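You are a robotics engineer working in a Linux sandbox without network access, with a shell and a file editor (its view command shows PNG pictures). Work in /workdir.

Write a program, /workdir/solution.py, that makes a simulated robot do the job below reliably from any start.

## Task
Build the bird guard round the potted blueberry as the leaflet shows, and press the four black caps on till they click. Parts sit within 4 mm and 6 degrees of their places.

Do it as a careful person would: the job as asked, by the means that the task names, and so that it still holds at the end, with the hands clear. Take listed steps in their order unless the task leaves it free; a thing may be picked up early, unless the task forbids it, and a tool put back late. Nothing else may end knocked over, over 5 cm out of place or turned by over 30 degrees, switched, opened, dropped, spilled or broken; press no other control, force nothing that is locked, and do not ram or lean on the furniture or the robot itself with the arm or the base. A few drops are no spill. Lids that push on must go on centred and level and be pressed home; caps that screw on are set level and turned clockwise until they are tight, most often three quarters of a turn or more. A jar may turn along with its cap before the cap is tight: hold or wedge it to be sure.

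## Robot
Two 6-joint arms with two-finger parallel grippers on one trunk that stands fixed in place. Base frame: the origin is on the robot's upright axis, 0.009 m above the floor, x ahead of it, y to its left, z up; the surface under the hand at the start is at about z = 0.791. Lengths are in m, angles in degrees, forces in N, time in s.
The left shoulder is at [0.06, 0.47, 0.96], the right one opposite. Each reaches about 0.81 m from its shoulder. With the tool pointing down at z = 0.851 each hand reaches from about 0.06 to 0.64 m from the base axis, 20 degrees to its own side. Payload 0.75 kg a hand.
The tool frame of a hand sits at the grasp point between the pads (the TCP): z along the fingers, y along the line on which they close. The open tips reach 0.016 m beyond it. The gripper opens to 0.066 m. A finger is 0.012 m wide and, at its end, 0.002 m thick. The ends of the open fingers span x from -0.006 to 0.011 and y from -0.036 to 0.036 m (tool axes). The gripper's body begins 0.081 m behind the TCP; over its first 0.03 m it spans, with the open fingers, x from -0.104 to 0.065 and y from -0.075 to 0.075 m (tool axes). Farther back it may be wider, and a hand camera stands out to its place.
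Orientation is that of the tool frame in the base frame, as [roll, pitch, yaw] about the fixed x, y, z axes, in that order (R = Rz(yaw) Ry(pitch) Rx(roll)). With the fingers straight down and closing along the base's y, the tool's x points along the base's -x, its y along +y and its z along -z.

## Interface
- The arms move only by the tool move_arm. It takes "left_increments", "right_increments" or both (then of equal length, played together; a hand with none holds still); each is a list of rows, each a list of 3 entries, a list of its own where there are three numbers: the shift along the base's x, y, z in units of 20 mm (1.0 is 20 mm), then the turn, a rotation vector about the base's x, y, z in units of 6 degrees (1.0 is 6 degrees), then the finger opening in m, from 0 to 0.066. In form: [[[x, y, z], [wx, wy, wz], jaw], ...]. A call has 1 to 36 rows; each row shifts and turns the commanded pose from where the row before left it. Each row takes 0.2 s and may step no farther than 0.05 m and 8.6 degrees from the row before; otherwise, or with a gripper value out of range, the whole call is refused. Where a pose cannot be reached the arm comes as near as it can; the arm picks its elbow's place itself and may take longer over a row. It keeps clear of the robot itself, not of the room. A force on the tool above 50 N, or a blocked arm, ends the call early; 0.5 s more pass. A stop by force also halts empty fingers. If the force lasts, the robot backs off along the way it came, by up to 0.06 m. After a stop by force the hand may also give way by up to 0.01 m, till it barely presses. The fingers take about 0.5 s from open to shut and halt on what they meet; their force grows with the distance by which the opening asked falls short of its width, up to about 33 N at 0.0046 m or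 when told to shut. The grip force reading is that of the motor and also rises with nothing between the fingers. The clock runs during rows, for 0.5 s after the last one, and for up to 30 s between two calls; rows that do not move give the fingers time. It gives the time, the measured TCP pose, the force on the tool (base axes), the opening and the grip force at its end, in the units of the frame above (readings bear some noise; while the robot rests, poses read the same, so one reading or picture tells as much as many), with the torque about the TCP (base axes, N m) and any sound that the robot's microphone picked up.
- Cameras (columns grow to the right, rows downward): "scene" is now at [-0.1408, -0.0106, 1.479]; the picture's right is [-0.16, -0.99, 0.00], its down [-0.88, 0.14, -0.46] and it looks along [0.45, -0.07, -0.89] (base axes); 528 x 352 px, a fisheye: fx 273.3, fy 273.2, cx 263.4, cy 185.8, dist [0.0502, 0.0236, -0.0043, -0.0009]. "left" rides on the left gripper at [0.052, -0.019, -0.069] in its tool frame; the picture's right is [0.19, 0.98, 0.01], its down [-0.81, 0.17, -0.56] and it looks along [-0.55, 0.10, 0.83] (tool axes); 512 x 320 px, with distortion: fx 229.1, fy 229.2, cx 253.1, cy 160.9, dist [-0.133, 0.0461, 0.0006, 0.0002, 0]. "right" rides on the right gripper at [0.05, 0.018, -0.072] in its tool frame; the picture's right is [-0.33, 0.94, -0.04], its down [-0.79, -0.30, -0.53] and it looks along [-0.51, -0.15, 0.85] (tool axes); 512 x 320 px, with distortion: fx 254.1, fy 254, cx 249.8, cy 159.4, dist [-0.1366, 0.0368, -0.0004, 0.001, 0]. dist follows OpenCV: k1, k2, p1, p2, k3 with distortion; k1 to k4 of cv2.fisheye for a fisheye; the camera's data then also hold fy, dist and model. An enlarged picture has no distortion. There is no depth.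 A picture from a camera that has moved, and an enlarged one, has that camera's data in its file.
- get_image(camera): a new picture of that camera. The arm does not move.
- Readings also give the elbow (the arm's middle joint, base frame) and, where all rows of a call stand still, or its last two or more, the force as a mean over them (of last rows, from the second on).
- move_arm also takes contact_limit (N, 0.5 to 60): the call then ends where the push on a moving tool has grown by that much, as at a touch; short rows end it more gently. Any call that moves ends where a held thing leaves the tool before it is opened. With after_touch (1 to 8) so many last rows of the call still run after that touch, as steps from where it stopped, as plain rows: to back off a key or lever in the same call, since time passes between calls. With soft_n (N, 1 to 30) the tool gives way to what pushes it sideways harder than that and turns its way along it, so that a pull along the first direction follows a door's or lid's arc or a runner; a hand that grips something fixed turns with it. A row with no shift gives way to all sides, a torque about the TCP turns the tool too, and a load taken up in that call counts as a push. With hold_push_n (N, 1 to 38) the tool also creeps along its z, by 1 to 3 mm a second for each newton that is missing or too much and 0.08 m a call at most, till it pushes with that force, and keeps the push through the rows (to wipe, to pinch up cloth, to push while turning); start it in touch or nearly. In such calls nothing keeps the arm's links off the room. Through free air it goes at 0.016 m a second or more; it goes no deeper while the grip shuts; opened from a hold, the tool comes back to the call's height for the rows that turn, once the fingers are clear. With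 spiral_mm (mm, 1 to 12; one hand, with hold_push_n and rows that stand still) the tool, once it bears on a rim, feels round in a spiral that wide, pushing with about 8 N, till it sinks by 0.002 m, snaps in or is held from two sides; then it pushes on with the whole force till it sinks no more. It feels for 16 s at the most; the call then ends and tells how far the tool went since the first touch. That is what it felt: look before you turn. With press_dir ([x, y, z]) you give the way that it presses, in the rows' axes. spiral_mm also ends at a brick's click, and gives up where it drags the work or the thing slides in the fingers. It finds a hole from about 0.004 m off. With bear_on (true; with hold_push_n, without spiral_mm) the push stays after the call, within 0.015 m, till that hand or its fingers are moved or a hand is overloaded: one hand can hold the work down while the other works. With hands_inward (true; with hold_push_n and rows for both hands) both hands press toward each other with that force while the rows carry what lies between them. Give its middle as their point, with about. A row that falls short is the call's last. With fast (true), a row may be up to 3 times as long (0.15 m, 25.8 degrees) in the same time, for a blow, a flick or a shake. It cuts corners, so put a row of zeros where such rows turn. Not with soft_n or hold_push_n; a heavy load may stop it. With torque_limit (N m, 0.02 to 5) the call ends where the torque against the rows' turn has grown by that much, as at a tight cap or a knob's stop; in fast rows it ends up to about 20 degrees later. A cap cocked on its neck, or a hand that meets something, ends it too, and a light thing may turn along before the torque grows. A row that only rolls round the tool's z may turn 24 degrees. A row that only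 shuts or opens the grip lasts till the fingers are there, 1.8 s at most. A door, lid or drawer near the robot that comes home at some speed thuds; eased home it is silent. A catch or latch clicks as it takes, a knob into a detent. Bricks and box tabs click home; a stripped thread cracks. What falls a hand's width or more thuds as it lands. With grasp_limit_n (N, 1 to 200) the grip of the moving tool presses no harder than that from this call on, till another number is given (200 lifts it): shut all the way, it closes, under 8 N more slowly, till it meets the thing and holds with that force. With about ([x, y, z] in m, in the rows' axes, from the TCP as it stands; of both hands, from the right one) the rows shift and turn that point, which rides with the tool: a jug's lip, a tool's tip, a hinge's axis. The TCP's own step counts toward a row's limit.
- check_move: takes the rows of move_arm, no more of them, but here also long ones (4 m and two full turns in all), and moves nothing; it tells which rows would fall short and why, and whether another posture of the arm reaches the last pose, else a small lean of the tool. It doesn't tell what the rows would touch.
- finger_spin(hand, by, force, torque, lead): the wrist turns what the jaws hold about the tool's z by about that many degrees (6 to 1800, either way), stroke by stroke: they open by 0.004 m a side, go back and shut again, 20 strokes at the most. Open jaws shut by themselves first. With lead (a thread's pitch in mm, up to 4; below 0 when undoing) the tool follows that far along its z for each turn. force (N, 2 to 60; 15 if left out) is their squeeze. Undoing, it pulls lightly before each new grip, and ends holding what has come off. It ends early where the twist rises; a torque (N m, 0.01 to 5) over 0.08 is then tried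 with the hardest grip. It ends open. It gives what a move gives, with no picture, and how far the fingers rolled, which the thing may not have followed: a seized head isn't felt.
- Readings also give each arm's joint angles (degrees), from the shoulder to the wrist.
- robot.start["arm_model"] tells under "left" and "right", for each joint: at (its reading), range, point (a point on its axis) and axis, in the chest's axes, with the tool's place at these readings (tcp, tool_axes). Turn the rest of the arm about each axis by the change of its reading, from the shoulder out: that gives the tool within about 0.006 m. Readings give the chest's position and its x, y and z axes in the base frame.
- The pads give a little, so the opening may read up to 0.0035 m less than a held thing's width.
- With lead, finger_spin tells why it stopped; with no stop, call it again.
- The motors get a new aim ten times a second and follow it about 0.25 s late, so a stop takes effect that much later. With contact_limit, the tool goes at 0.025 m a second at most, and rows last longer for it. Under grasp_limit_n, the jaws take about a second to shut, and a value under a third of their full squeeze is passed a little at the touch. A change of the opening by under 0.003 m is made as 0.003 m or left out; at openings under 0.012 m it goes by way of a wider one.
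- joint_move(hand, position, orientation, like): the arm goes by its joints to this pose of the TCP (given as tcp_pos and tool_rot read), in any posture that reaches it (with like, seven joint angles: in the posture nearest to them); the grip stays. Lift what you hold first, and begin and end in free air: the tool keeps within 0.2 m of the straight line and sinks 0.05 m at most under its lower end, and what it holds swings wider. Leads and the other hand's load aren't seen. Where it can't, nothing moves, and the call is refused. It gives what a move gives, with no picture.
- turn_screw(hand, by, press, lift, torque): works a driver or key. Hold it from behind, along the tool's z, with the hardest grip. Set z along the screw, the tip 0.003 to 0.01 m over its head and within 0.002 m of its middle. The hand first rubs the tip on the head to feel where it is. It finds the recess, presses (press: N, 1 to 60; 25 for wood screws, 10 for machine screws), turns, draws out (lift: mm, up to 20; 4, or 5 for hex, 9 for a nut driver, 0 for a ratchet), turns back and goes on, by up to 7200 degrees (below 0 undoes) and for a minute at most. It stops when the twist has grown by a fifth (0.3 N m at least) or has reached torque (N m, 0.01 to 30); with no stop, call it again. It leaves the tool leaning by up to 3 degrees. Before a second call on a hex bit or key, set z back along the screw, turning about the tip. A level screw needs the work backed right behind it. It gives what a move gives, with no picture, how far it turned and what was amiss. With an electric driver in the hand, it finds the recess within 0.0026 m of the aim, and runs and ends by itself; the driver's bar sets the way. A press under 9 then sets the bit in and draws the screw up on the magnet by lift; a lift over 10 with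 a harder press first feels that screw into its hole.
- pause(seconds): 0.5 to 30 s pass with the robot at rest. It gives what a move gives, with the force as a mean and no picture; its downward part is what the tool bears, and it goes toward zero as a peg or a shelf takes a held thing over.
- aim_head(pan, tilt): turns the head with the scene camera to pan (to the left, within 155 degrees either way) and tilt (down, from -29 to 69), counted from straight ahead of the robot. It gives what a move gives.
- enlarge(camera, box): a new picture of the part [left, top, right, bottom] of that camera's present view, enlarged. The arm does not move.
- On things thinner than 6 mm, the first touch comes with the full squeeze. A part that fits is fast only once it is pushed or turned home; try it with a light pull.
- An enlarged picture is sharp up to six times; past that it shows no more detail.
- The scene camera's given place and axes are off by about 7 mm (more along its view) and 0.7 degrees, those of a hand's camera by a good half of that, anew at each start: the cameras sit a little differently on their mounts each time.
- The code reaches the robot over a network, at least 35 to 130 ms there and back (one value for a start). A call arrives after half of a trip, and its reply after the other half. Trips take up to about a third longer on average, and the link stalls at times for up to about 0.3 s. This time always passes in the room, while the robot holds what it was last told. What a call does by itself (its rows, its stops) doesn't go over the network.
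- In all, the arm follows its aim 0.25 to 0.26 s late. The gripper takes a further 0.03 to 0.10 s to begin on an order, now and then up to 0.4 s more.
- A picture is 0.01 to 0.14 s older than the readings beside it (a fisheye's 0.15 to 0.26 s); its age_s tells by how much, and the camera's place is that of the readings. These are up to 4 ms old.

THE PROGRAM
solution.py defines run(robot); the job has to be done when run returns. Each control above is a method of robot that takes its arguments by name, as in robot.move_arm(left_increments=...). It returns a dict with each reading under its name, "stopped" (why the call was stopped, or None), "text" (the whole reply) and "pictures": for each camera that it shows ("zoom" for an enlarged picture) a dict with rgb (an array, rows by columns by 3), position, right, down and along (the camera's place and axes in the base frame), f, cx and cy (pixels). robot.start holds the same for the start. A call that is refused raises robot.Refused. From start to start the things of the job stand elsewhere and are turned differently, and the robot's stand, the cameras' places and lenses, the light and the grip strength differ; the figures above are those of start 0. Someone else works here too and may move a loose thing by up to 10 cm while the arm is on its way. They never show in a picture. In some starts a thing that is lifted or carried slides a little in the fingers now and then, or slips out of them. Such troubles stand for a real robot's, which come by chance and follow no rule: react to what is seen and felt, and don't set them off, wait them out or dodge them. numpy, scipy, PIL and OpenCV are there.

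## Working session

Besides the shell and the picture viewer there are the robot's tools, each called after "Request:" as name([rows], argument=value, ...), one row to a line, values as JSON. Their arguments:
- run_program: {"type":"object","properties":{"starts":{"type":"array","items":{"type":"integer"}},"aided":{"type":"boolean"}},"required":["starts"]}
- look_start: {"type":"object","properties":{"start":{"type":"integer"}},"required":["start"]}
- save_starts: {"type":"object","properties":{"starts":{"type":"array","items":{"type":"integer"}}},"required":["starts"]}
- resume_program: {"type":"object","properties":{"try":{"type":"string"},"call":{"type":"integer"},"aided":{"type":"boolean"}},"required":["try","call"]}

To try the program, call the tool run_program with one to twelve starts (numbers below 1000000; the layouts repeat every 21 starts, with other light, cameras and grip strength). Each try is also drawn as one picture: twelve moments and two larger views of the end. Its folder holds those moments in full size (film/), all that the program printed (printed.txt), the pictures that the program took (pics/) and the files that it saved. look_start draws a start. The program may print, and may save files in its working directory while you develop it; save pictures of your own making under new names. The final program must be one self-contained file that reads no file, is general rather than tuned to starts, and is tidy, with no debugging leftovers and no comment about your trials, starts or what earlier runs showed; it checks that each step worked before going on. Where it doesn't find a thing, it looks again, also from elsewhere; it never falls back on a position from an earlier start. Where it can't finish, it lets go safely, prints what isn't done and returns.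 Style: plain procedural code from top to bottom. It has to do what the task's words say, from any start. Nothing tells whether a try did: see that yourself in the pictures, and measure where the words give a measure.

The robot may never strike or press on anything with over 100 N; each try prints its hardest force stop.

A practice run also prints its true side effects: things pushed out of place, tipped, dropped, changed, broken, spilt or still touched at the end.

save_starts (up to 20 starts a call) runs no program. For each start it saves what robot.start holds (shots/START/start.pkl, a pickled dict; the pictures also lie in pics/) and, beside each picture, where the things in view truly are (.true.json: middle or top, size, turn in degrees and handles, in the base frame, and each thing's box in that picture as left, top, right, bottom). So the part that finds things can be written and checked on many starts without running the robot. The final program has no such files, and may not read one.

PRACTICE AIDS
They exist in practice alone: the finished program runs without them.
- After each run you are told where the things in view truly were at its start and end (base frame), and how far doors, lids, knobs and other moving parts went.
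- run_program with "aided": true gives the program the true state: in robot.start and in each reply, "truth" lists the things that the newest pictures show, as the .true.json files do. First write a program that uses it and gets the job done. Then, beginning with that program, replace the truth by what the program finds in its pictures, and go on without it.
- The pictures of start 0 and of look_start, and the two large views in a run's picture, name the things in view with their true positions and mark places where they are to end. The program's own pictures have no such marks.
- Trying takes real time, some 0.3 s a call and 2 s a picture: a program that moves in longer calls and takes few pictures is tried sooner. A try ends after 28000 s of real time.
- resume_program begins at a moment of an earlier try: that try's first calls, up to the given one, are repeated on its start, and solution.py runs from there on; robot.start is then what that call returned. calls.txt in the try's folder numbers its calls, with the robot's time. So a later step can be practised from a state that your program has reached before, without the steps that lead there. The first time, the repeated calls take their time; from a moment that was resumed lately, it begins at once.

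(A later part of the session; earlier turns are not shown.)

View /workdir/v/a.jpg

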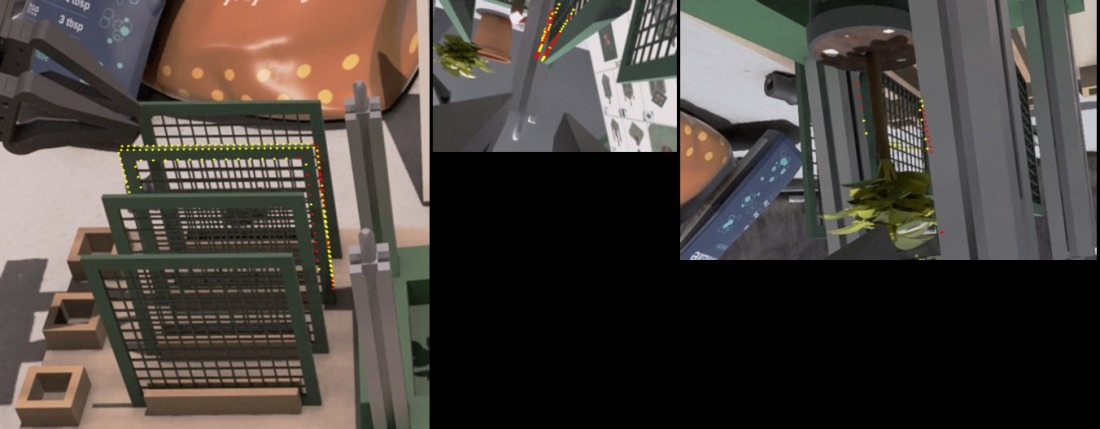

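```bash
cd /workdir && ls && wc -l src/*.py && grep -n "^def " src/*.py | awk -F: '{print $1":"$2" "$3}' | sed 's/src\///; s/def //' | cut -c1-110
```

```text
__pycache__
cal4.pkl
calx4.pkl
capf0.pkl
capf1.pkl
capg.pkl
capr0.pkl
capr1.pkl
caps_019.pkl
capset0.pkl
capset1.pkl
cl.py
dev.py
devlib.py
ed.py
exp1.py
exp2.py
exp3.py
exp4.py
exp5.py
exp6.py
exp7.py
gb.py
kin.py
lay.py
lg.sh
mk.sh
mont.py
mot0.py
off.py
old
pics
rg.sh
runs
scarer_views.pkl
sh.py
shots
solution.py
src
start0
t1.py
t10.py
t11.py
t12.py
t12b.py
t13.py
t14.py
t15.py
t16.py
t17.py
t18.py
t19.py
t2.py
t20.py
t21.py
t22.py
t23.py
t24.py
t25.py
t26.py
t27.py
t28.py
t29.py
t3.py
t30.py
t31.py
t32.py
t33.py
t34.py
t35.py
t36.py
t37.py
t38.py
t39.py
t4.py
t40.py
t41.py
t42.py
t43.py
t44.py
t45.py
t46.py
t47.py
t48.py
t49.py
t5.py
t50.py
t51.py
t52.py
t53.py
t54.py
t55.py
t56.py
t57.py
t58.py
t59.py
t6.py
t7.py
t8.py
t9.py
tr.py
truth.py
v
vis.py
  162 src/a_geometry.py
  156 src/b_shapes.py
  301 src/c_vision.py
  278 src/d_motion.py
  392 src/e_survey.py
  301 src/f_plan.py
  374 src/g_skills.py
  152 src/h_main.py
 2116 total
a_geometry.py:34 unit(v)
a_geometry.py:38 shift(x=0.0, y=0.0, z=0.0)
a_geometry.py:44 turn(axis, degrees)
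a_geometry.py:54 inv(T)
a_geometry.py:58 apply(T, points)
a_geometry.py:62 nudge(T, step)
a_geometry.py:70 between(A, B)
a_geometry.py:75 heading(v)
a_geometry.py:79 lean(T)
a_geometry.py:83 upright(T)
a_geometry.py:87 grid(*axes)
a_geometry.py:91 span(reach, step)
a_geometry.py:101 shoulder(hand)
a_geometry.py:105 links(hand, q)
a_geometry.py:115 forward(hand, q)
a_geometry.py:119 inverse(hand, T)
a_geometry.py:138 strain(q)
a_geometry.py:146 joint_axes(hand, q)
a_geometry.py:154 gravity_torques(hand, q)
b_shapes.py:13 line(a, b, step=5)
b_shapes.py:20 rectangle(x, y, z, half_x, half_y, step=5)
b_shapes.py:25 square(centre, z, half, step=5)
b_shapes.py:29 arc(centre, z, radius, angles)
b_shapes.py:34 circle(centre, z, radius, n)
b_shapes.py:38 fourfold(*edges)
b_shapes.py:43 block(xs, ys, zs)
b_shapes.py:47 lathe(profile, angles=range(0, 360, 30))
b_shapes.py:51 skin(hull, step)
b_shapes.py:64 shape(scale, solids, edges=(), profiles=(), step=10)
b_shapes.py:76 draw_kit(scale)
b_shapes.py:145 draw_robot()
c_vision.py:3 given_pose(picture)
c_vision.py:10 camera_pose(camera)
c_vision.py:16 lens_pixels(camera, eye, points)
c_vision.py:28 enlarged(camera, middle, half, distance)
c_vision.py:39 snap(camera, points, margin=0.015)
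c_vision.py:51 overview()
c_vision.py:67 projection(view)
c_vision.py:72 project(view, points)
c_vision.py:77 framed(view, points)
c_vision.py:83 colours_at(view, pixels)
c_vision.py:89 body(thing)
c_vision.py:93 middle_of(thing)
c_vision.py:97 without(group, *left_out)
c_vision.py:101 move_group(group, pose)
c_vision.py:108 walls(solid_things, grow=0.0)
c_vision.py:117 hidden(eye, points, blockers, target=None)
c_vision.py:134 contour(profile, eye)
c_vision.py:150 outline(view, kind, pose, blockers=())
c_vision.py:158 draw_edges(view, pose, edges)
c_vision.py:168 edge_field(view, blur)
c_vision.py:183 agreement(view, field, edges, pose, poses)
c_vision.py:197 rate(views, kind, poses, blur, blockers)
c_vision.py:209 scatter(poses, freedom, about, count)
c_vision.py:217 home_in(views, kind, pose, freedom, blockers, about)
c_vision.py:226 nearest_edges(view, pixels, normals, reach)
c_vision.py:242 edge_equations(view, thing, blockers, reach)
c_vision.py:252 fit(views, groups, blockers, reaches=(3, 2, 2), expected=None)
c_vision.py:286 best_match(views, kind, guesses, freedom, blockers, about=None)
c_vision.py:299 leeway(sideways, upward, tilt, yaw)
d_motion.py:9 friction(hand, q)
d_motion.py:14 reading_error(hand, q)
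d_motion.py:19 read_pose(reply, hand)
d_motion.py:25 as_read(hand)
d_motion.py:30 take_readings(reply)
d_motion.py:41 tool_pose(hand)
d_motion.py:45 resting_command(hand)
d_motion.py:51 send(hand, commands, **options)
d_motion.py:69 drive(hand, path, free=True)
d_motion.py:87 straight(hand, poses, step)
d_motion.py:100 glide(hand, *poses, step=0.008)
d_motion.py:104 feel(hand, *poses, step=0.003)
d_motion.py:109 settle(hand, pose, within, point=(0, 0, 0), height=0.002)
d_motion.py:119 set_jaw(hand, opening, **options)
d_motion.py:126 gripper_things(hand, tool, opening)
d_motion.py:132 arm_things(hand, q=None, opening=None)
d_motion.py:138 cloud(group)
d_motion.py:142 barrier(group)
d_motion.py:147 surroundings(*left_out)
d_motion.py:151 gap(points, obstacles, enough=0.03)
d_motion.py:163 stride(hand, a, b)
d_motion.py:170 levelled(hand, q)
d_motion.py:180 branch(hand, q, toward, boldness)
d_motion.py:190 route(hand, goal)
d_motion.py:233 travel(hand, goal, opening=None)
d_motion.py:252 rest(hand)
d_motion.py:257 viewpoints(hand, target, headings, tilts, distances, rolls=(0,))
d_motion.py:266 look(points, cameras=('scene', 'left', 'right'), margin=0.015)
d_motion.py:277 blockers(*left_out)
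e_survey.py:12 colour_mask(view, colour)
e_survey.py:23 silhouette(view, group)
e_survey.py:33 coloured_field(view, kind, known)
e_survey.py:40 likeness(view, pose, hiding)
e_survey.py:63 sweep(view, field, kind, batches, count)
e_survey.py:84 mm(length)
e_survey.py:89 guard()
e_survey.py:94 loose(kind)
e_survey.py:98 holder(part)
e_survey.py:102 relief(trim=2)
e_survey.py:112 cell(points)
e_survey.py:116 height_at(heights, points)
e_survey.py:121 resting(kind, stance, spots, heights)
e_survey.py:129 bench_spots(step)
e_survey.py:135 stances(kind)
e_survey.py:140 lying(tilts, step)
e_survey.py:145 find_base(view)
e_survey.py:151 find_board(view)
e_survey.py:167 correct_head(view, move)
e_survey.py:174 cap_spots(view, count)
e_survey.py:190 cap_near(view, spot, reach, hiding)
e_survey.py:206 has_room(kind, pose)
e_survey.py:212 find_caps(view, former)
e_survey.py:223 missing(kind)
e_survey.py:227 holder_poses(kind)
e_survey.py:232 stands_at(part, pose)
e_survey.py:238 in_holder(part, pose)
e_survey.py:242 astray(kind)
e_survey.py:246 find_parts(view, kind, former=())
e_survey.py:272 survey(view)
e_survey.py:282 loose_leeway(kind)
e_survey.py:288 sight_base(hand)
e_survey.py:306 tour(hand, count)
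e_survey.py:331 solve_calibration(sightings)
e_survey.py:357 face_board()
e_survey.py:369 calibrate()
f_plan.py:11 pointing(tilt, bearing=0)
f_plan.py:16 square_grips(kind)
f_plan.py:45 grips(kind)
f_plan.py:59 jaw_gap(kind, grip)
f_plan.py:68 twins(kind, pose)
f_plan.py:75 drawn_back(kind, tool)
f_plan.py:80 effort(hand, kind, tools, lift)
f_plan.py:87 clearance(moving, points, obstacles)
f_plan.py:91 crowding(hand, kind, pose, grip, lift, points, obstacles)
f_plan.py:111 off_the_floor(hand, tools, opening, heights)
f_plan.py:119 reach_costs(hand, part, grip, poses, lifts, heights)
f_plan.py:131 appraise(hand, part, grip, stops, points, obstacles, heights)
f_plan.py:148 cheapest(hand, part, choice, stops, limit=HOPELESS + 4)
f_plan.py:165 depth(kind, seat)
f_plan.py:170 seat_stop(kind, seat)
f_plan.py:177 hand_over_plans(hand, part, seat, choice, fetch)
f_plan.py:202 free_spots(part)
f_plan.py:211 put_down_plans(hand, part, seat, choice, fetch)
f_plan.py:239 headroom(part, seat)
f_plan.py:245 plan(parts, seat)
f_plan.py:270 seats()
f_plan.py:282 best_stand()
g_skills.py:8 likest(kind, pose, wanted)
g_skills.py:15 slippage(hand)
g_skills.py:21 hold(hand, part)
g_skills.py:25 squared(part, tool)
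g_skills.py:35 match_held(hand, views)
g_skills.py:51 match_loose(part, views)
g_skills.py:66 match(part, views, freedom=None)
g_skills.py:83 bearer(kind, seat)
g_skills.py:89 place(kind, seat)
g_skills.py:97 on_board(pose)
g_skills.py:101 follow_guard(views, *along)
g_skills.py:113 measure(part, seat)
g_skills.py:134 sits(part, seat)
g_skills.py:147 watch(hand, part)
g_skills.py:172 search(kind)
g_skills.py:199 gripped(hand)
g_skills.py:204 take(hand, part, grip)
g_skills.py:224 let_go(hand)
g_skills.py:231 lift(hand, height)
g_skills.py:235 move_base()
g_skills.py:255 hand_over(hand, meeting, grip)
g_skills.py:264 put_down(hand, pose)
g_skills.py:277 lay_aside(hand)
g_skills.py:287 line_up(hand, seat, offset)
g_skills.py:304 way_in(hand, kind, seat)
g_skills.py:319 bear_down(hand, point)
g_skills.py:333 press_home(hand, cap)
g_skills.py:348 seat_part(hand, seat, release)
h_main.py:3 wake(robot)
h_main.py:22 candidates(kind, seat)
h_main.py:36 carry_on(parts, seat)
h_main.py:56 advance(kind, seat)
h_main.py:65 inspect_panels()
h_main.py:77 rack_panels()
h_main.py:88 take_stock()
h_main.py:113 persevere(step, *arguments)
h_main.py:126 leave_off()
h_main.py:136 run(robot)
```

```bash
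cd /workdir && cat src/e_survey.py
```

```text
# ---------------------------------------------------------------- finding the parts

COLOUR = {'base': 'green', 'panel': 'green', 'roof': 'green', 'saucer': 'red', 'scarer': 'red',
          'plant': 'black', 'cap': 'black', 'post': 'grey'}
FLAT = 'board', 'base', 'roof'  # things that a part can lie on
FALLEN = {'post': [90], 'cap': [83], 'scarer': [70]}  # how far a part tilts when it lies on its side
COUNT = {'post': 4, 'panel': 4, 'cap': 4}
SURE = {'base': 0.5, 'saucer': 0.55, 'plant': 0.5, 'post': 0.45, 'panel': 0.45, 'roof': 0.45, 'cap': 0.5, 'scarer': 0.4}
FOLD = {'base': 90, 'post': 90, 'roof': 90, 'panel': 180, 'scarer': 60}  # the turn after which a part looks the same


def colour_mask(view, colour):
    """From 0 to 1, how well each pixel has that colour."""
    if colour not in view:
        r, g, b = cv2.split(np.log(cv2.blur(view['image'], (3, 3)) / view['white']))
        light, hue = (r + g + b) / 3, np.maximum(abs(r - g), abs(b - g))
        fits = {'green': (g - r - 0.04) / 0.1, 'grey': np.minimum((0.14 - hue) / 0.06, (-0.4 - light) / 0.3),
                'red': (r - g - 0.16) / 0.1, 'black': np.minimum((0.2 - hue) / 0.08, (-0.8 - light) / 0.3)}
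        view.update({name: np.clip(fit, 0, 1) for name, fit in fits.items()})
    return view[colour]


def silhouette(view, group):
    mask = np.zeros(view['image'].shape[:2], np.uint8)
    for thing in group:
        for corners in shapes[thing['kind']]['corners']:
            P = apply(projection(view) @ thing['pose'], corners)
            if P[:, Z].min() > 0.005:
                cv2.fillConvexPoly(mask, cv2.convexHull(np.int32((P[:, :2] / P[:, 2:]).round())), 1)
    return mask


def coloured_field(view, kind, known):
    """The edge field near pixels of that kind's colour, less what the known things account for."""
    mask = colour_mask(view, COLOUR[kind]) * (1 - cv2.dilate(silhouette(view, known), np.ones((3, 3))))
    mask = cv2.dilate(cv2.erode(mask, np.ones((3, 3))), np.ones((11, 11)))
    return edge_field(view, 3) * mask[..., None]


def likeness(view, pose, hiding):
    """How exactly a cap's outline lies on edges, and whether it is grey, darker than the ground and lit from above."""
    cap, eye = {'kind': 'cap', 'pose': pose}, view['eye'][:3, 3]
    _, _, miss, weight = edge_equations(view, cap, hiding, 2)
    exact = np.sum(np.sign(weight) * np.exp(-np.square(miss))) / max(len(miss), 25)
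    pixels, normals, _ = draw_edges(view, pose, outline(view, 'cap', pose))
    sides = np.float32([pixels + 3 * normals, pixels - 3 * normals])
    rim = np.diff(cv2.remap(silhouette(view, [cap]), sides, None, cv2.INTER_NEAREST).astype(int), axis=0)
    light = np.log(colours_at(view, sides)) @ [2, 0, -1]
    darker = -(rim * np.clip(np.diff(light, axis=0) / 0.2, -1, 1)).sum() / (np.abs(rim).sum() + 1)
    points = shapes['cap']['skin'][shapes['cap']['skin'][:, Z] > 0.001]
    normals = unit(points - np.minimum(points, mm(19.5)) * [0, 0, 1]) @ pose[:3, :3].T
    points = apply(pose, points)
    seen = (normals @ unit(eye - points[0]) > 0.45) & ~hidden(eye, points, hiding)
    if seen.sum() < 8:
        return 0
    pixels = np.float32(project(view, points[seen]))[None]
    shading = np.cov(np.log(colours_at(view, pixels)[0]).mean(1), normals[seen] @ [-0.3, 0, 1]) + 0.006 * np.eye(2)
    lit = shading[0, 1] / np.sqrt(shading[0, 0] * shading[1, 1])
    grey = cv2.remap(colour_mask(view, 'grey'), pixels, None, cv2.INTER_LINEAR).mean() if 'white' in view else 1
    return 0.455 * exact + 0.195 * darker + 0.15 * lit + 0.3 * (grey - 1)


def sweep(view, field, kind, batches, count):
    """The likeliest of many poses, which come in batches that are turned alike."""
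    found, scores = [np.zeros((0, 4, 4))], [[]]
    for poses in filter(len, batches):
        typical = shift(*(poses[:, :3, 3].mean(0) - poses[len(poses) // 2, :3, 3])) @ poses[len(poses) // 2]
        edges = chance.permutation(outline(view, kind, typical))
        for samples, keep in ((28, len(poses) // 15 + 20), (250, 20)):
            score = agreement(view, field, edges[:samples], typical, poses) / (len(edges[:samples]) + 20)
            best = np.argsort(-score)[:keep]
            poses, score = poses[best], score[best]
        found.append(poses)
        scores.append(score)
    poses = np.concatenate(found)[np.argsort(-np.concatenate(scores))]
    distinct = []
    while len(poses) and len(distinct) < count:
        distinct.append(poses[0])
        poses = poses[(np.linalg.norm(poses[:, :3, 3] - poses[0, :3, 3], axis=1) > 0.007)
                      | (np.abs(poses[:, :3, :3] - poses[0, :3, :3]).max((1, 2)) > 0.35)]
    return distinct


def mm(length):
    """A length of the kit, from its drawing."""
    return np.multiply(length, state['scale'])


def guard():
    """The base and what has been built on it."""
    return [t for t in things if t.get('fitted')]


def loose(kind):
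    return [t for t in things if t['kind'] == kind and not t.get('fitted')]


def holder(part):
    return next((hand for hand, arm in arms.items() if arm['held'] is part), None)


def relief(trim=2):
    """A map in cells of 2 mm of the height of all that a part can lie on, trimmed all round by so many cells."""
    heights = np.full((900, 900), state['board']['pose'][Z, 3] - mm(BOARD_THICK), np.float32)
    solids = [apply(t['pose'], corners) for t in things for corners in shapes[t['kind']]['corners']
              if t['kind'] in FLAT and not holder(t)]
    for corners in sorted(solids, key=lambda c: c[:, Z].max()):
        cv2.fillConvexPoly(heights, cv2.convexHull(cell(corners)), corners[:, Z].max())
    return cv2.erode(heights, np.ones((2 * trim + 1,) * 2))


def cell(points):
    return np.clip(np.int32(points[..., :2] * 500 + 450), 0, 899)


def height_at(heights, points):
    cells = cell(points)
    return heights[cells[..., Y], cells[..., X]]


def resting(kind, stance, spots, heights):
    """The poses of a part that is lowered in this stance onto these spots."""
    centred = shift(*-apply(stance, shapes[kind]['middle'])) @ stance
    points = apply(centred, shapes[kind]['skin'][::len(shapes[kind]['skin']) // 80 + 1])
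    floor = height_at(heights, np.float32(spots[:, None, :2]) + np.float32(points[:, :2]))
    return shift(*spots[:, :2].T, (floor - points[:, Z]).max(1)) @ centred


def bench_spots(step):
    """A grid of places all over the board and the bench round it."""
    x, y = np.meshgrid(np.arange(-0.22, 0.3, step), np.arange(-0.47, 0.52, step))
    return apply(state['board']['pose'], np.dstack([x, y, 0 * x]))


def stances(kind):
    """The ways in which a part can stand."""
    return turn(Z, np.arange(0, FOLD.get(kind, 1), 15 if kind == 'post' else 4))


def lying(tilts, step):
    tilt, yaw = grid(tilts, np.arange(0, 360, step))
    return turn(Z, yaw) @ turn(Y, tilt)


def find_base(view):
    spots = shift(*grid(0.5 + span(0.2, 0.005), span(0.3, 0.005), [state['board height']]))
    guesses = sweep(view, coloured_field(view, 'base', []), 'base', (spots @ turn(Z, a) for a in span(44, 4)), 3)
    return best_match([view], 'base', guesses, leeway(8, 8, 0.3, 2), [])


def find_board(view):
    """Find the base and the board, and level the scene camera by the board."""
    pose, score = find_base(view)
    base = {'kind': 'base', 'pose': pose, 'fitted': True}
    spots = shift(*pose[:3, 3]) @ shift(*grid(span(0.13, 0.004), span(0.13, 0.004)))
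    guesses = sweep(view, edge_field(view, 3), 'board', (spots @ turn(Z, a) for a in span(16, 1)), 4)
    pose, board_score = best_match([view], 'board', guesses, leeway(3, 2, 0.4, 0.5), [base])
    if score < 0.55 or board_score < 0.3:
        raise Setback('the base was not found on its board')
    state['board'] = {'kind': 'board', 'pose': pose}
    things[:] = [base, state['board']]
    correct_head(view, upright(pose) @ inv(pose))
    base['pose'] = upright(base['pose'])
    fit([view], [([base], leeway(3, 3, 0, 1))], [])


def correct_head(view, move):
    """Move the scene camera, and along with it all that it has seen."""
    state['head error'], view['eye'] = move @ state['head error'], move @ view['eye']
    move_group(things, move @ things[0]['pose'])
    state['room'] = [{'kind': 'stand', 'pose': np.eye(4)}, {'kind': 'bench', 'pose': state['board']['pose']}]


def cap_spots(view, count):
    """The grey places at which the outline of a cap shows most clearly."""
    spots, middle = bench_spots(0.002), shapes['cap']['middle']
    spots[..., Z] = height_at(relief(), spots) + mm(13)
    mask = colour_mask(view, 'grey') * (1 - silhouette(view, [t for t in blockers() if t['kind'] not in FLAT]))
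    spots = spots[cv2.blur(cv2.remap(mask, np.float32(project(view, spots)), None, cv2.INTER_LINEAR), (9, 9)) > 0.5]
    patches = spots[:, :2] // 0.1 @ [100, 1]
    batches = (shift(*spots[patches == patch].T) @ stance @ shift(*-middle)
               for patch in np.unique(patches) for stance in lying([0, *FALLEN['cap']], 15)[23:])
    distinct = []
    for pose in sweep(view, edge_field(view, 2), 'cap', batches, 30 * count):
        if all(np.linalg.norm(apply(pose, middle) - other) > 0.02 for other in distinct):
            distinct.append(apply(pose, middle))
    return distinct[:count]


def cap_near(view, spot, reach, hiding):
    """The best match for a cap that stands, lies or leans near this spot. It must also fill its outline."""
    eye, middle, found = view['eye'][:3, 3], shapes['cap']['middle'], []
    spots = shift(*spot) @ shift(*grid(span(reach, 0.0015), span(reach, 0.0015)))
    for family, count, handicap in ((stances('cap'), 1, 0.02), (lying(FALLEN['cap'], 12), 6, 0),
                                    (lying([62, 108], 12), 5, 0.07), (turn(Y, [180]), 1, 0.04)):
        for guess in sweep(view, edge_field(view, 1), 'cap', (spots @ s @ shift(*-middle) for s in family), count):
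            pose, score = best_match([view], 'cap', [guess], leeway(1, 0.3, 2, 5), hiding)
            found.append((pose, 0.35 * score + likeness(view, pose, hiding) - handicap))
    pose, score = max(found, key=lambda result: result[1])
    along_ray = span(0.03, 0.001)[:, None] * unit(eye - apply(pose, middle))
    points = body({'kind': 'cap', 'pose': pose}) + along_ray[:, None]
    free = (points[..., Z] > height_at(relief(), points)).all(1)
    return shift(*along_ray[free.argmax()]) @ pose, score


def has_room(kind, pose):
    """Whether a part could be there, next to the known things."""
    return gap(body({'kind': kind, 'pose': pose}), barrier(without(things, state['board']))) > -0.004 and all(
        np.linalg.norm(apply(pose, shapes[kind]['middle']) - middle_of(t)) > 0.018 for t in things if t['kind'] == kind)


def find_caps(view, former):
    """Find the loose caps. A place where a cap was sought in vain counts for less each time."""
    found = []
    for spot in [apply(pose, shapes['cap']['middle']) for pose in former] + cap_spots(view, 12):
        pose, score = cap_near(view, spot, 0.0075, blockers())
        found.append((pose, score - 0.07 * sum(np.linalg.norm(spot - vain) < 0.015 for vain in state['in vain'])))
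    for pose, score in sorted(found, key=lambda result: -result[1]):
        if missing('cap') and score > 0.6 - 0.04 * min(state['searches'], 4) and has_room('cap', pose):
            things.append({'kind': 'cap', 'pose': pose, 'score': score})


def missing(kind):
    return COUNT.get(kind, 1) - sum(t['kind'] == kind for t in things)


def holder_poses(kind):
    yaws = range(0, FOLD[kind], 15) if kind == 'scarer' else [0]
    return [state['board']['pose'] @ shift(*mm(at)) @ turn(Z, yaw) for at in HOLDERS.get(kind, []) for yaw in yaws]


def stands_at(part, pose):
    """Whether a part is about upright in that place, or above it."""
    miss = (part['pose'] - pose)[:3, 3]
    return np.linalg.norm(miss[:2]) < 0.015 and miss[Z] > -0.01 and lean(part['pose']) < 30


def in_holder(part, pose):
    return np.all(np.abs(apply(inv(pose), part['pose'][:3, 3])) < [0.005, 0.03, 0.01]) and lean(part['pose']) < 30


def astray(kind):
    return [part for part in loose(kind) if not any(in_holder(part, pose) for pose in holder_poses(kind))]


def find_parts(view, kind, former=()):
    """Find the loose parts of a kind: where they were, in the board's holders, or anywhere on the bench."""
    if kind == 'cap':
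        return find_caps(view, former)
    freedom = np.diag([0.001, 0.004, 0.0005, 0, 0.02, 0.01]) if kind == 'panel' else leeway(1.5, 0.8, 0.5, 3)
    likely = [(pose, 0) for pose in former] + [(pose, 0.1) for pose in holder_poses(kind)]
    spots, heights = bench_spots(0.004).reshape(-1, 3), relief()
    spots = spots[framed(view, spots)]
    for _ in range(missing(kind)):
        found = [(None, SURE[kind] + 0.05)]
        for guess, bonus in likely:
            if has_room(kind, guess):
                pose, score = best_match([view], kind, [guess], freedom, blockers())
                found.append((pose, score + bonus))
        for family, good in ((stances(kind), 0.72), (lying(FALLEN.get(kind, []), 4), found[0][1])):
            if max(score for _, score in found) <= good:
                field = coloured_field(view, kind, without(things, state['board']))
                for guess in sweep(view, field, kind, (resting(kind, stance, spots, heights) for stance in family), 5):
                    if has_room(kind, guess):
                        found.append(best_match([view], kind, [guess], loose_leeway(kind), blockers()))
        pose, score = max(found, key=lambda result: result[1])
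        if pose is None:
            return
        things.append({'kind': kind, 'pose': pose, 'score': score})


def survey(view):
    """Find the loose parts afresh, but for those that stay out of sight behind the guard."""
    former = [t for t in without(things, state['board'], *guard()) if not t.get('clicked')
              and (t.get('lost') or np.mean(hidden(view['eye'][:3, 3], body(t), guard())) < 0.5)]
    things[:] = without(things, *former)
    state['in vain'] += [middle_of(t) for t in former if t.get('lost')]
    for kind in ('saucer', 'plant', 'roof', 'post', 'panel', 'scarer', 'cap'):
        find_parts(view, kind, [t['pose'] for t in former if t['kind'] == kind])


def loose_leeway(kind):
    return leeway(2.5, *{'cap': (1, 5, 8), 'post': (0.5, 0.3, 6), 'panel': (0.5, 1.5, 2)}.get(kind, (0.7, 0.3, 2)))


# ---------------------------------------------------------------- calibration

def sight_base(hand):
    """The base's pose in the frame of the hand's camera, or None."""
    base = things[0]
    view = snap(hand, body(base), 0.035)
    if view is None:
        return None
    eye = view['eye']
    ray = turn(X, 15)
    about_ray = eye @ ray @ turn(Z, span(9, 3)) @ inv(eye @ ray)
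    a, b, c = grid(span(8, 0.4), span(8, 0.4), span(0.016, 0.016))
    across_ray = eye @ turn(X, a) @ turn(Y, b) @ shift(z=c) @ inv(eye)
    guesses = sweep(view, edge_field(view, 3), 'base', (across_ray @ pose for pose in about_ray @ base['pose']), 2)
    view['camera'] = 'scene'  # holds the camera still in the fit
    seen = {'kind': 'base', 'pose': best_match([view], 'base', guesses, leeway(4, 4, 1.5, 1.5), arm_things(hand))[0]}
    fit([view], [([seen], leeway(20, 20, 5, 5))], arm_things(hand))
    return inv(eye) @ seen['pose'] if rate([view], 'base', seen['pose'][None], 1, arm_things(hand))[0] > 0.45 else None


def tour(hand, count):
    """Sight the base from postures that differ as much as they can."""
    target = middle_of(things[0])
    bearing = heading(target - shoulder(hand))
    choice = viewpoints(hand, target, bearing + span(75, 25), (15, 28, 40, 52, 62), (0.27, 0.31, 0.39, 0.47),
                        span(120, 40))
    obstacles = barrier(surroundings() + arm_things(OTHER[hand]))
    choice = np.array([q for q in choice if gap(cloud(arm_things(hand, q, OPEN)), obstacles) > 0.02])
    scaled = np.c_[choice * [2, 3, 2, 1, 1.5, 0.6], 900 * np.linalg.norm(forward(hand, choice)[:, :3, 3] - target, axis=1)]
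    chosen = [chance.integers(len(choice))]
    while len(chosen) < count:
        chosen.append(np.linalg.norm(scaled[:, None] - scaled[chosen], axis=2).min(1).argmax())
    sightings = []
    while chosen:
        nearest = min(chosen, key=lambda i: stride(hand, arms[hand]['q'], choice[i]))
        chosen.remove(nearest)
        with suppress(Setback):
            travel(hand, choice[nearest], OPEN)
            seen = sight_base(hand)
            if seen is not None:
                sightings.append((hand, arms[hand]['read'], seen))
    rest(hand)
    return sightings


def solve_calibration(sightings):
    """Set the joint offsets, flex and mounts that explain the sightings; give the base's pose and scale."""
    per_arm = np.r_[1, 1, 1, 3, 3, 4, 0, 0.08, 0.1, 0.5, 0.5, 0, [0.003] * 3, [0.005] * 6, 0.008, 0.008, 0]
    spread = np.r_[per_arm, per_arm, 0.03, 0.03, 0.03, 0.03, 0.04]

    def adopt(x):
        x = x * spread
        for (hand, arm), own in zip(arms.items(), (x[:24], x[24:48])):
            arm.update(offsets=own[:6], flex=own[6:12], mount=nudge(arm['given mount'], own[12:18]),
                       shoulder=nudge(shift(*shoulder(hand)), own[18:]))
        return nudge(things[0]['pose'], [*x[48:51], 0, 0, x[51]]), 1 + x[52]

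    def misses(x):
        base, growth = adopt(x)
        rows = []
        for hand, q, seen in sightings:
            eye = forward(hand, q + reading_error(hand, q)) @ arms[hand]['mount']
            rows.append(between(base, eye @ shift(*(growth - 1) * seen[:3, 3]) @ seen) / np.repeat([0.0005, 0.003], 3))
        return np.r_[np.ravel(rows), x]

    solution = least_squares(misses, least_squares(misses, np.zeros(len(spread))).x, loss='soft_l1', f_scale=2)
    if np.median(np.abs(solution.fun)) > 2:
        raise Setback('the views of the base do not agree')
    return adopt(solution.x)


def face_board():
    """Turn the head till the base shows on its board."""
    robot = state['robot']
    for pan, tilt in ((0, 45), (-7, 48), (7, 42), (0, 52)):
        robot.aim_head(pan=pan, tilt=tilt)
        take_readings(robot.pause(seconds=0.5))
        state['lens']['scene'] = robot.get_image(camera='scene')['pictures']['scene']
        with suppress(Setback):
            return find_board(overview())
    raise Setback('the base is nowhere in sight')


def calibrate():
    """Gauge both arms, all cameras and the kit's size on the base."""
    shapes['kit'] = shape(0.001, [block((-230, 300), (-450, 450), (0, 155)), block((-230, 300), (200, 450), (0, 205))],
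                          step=300)
    state['room'].append({'kind': 'kit', 'pose': state['board']['pose']})
    sightings = []
    for hand in SIDE:
        own = tour(hand, 11)
        if len(own) < 8:
            own += tour(hand, 7)
        if len(own) < 6:
            raise Setback(f'the {hand} camera does not make out the base')
        sightings += own
    pose, growth = solve_calibration(sightings)
    take_readings(state['reply'])
    draw_robot()
    draw_kit(state['scale'] * growth)
    state['board height'] = pose[Z, 3]
    view = overview()
    find_board(view)
    correct_head(view, pose @ inv(things[0]['pose']))
    state['board']['pose'][Z, 3] = pose[Z, 3]
    fit([view], [([state['board']], leeway(2, 0, 0, 0.3))], things)
    return view
```

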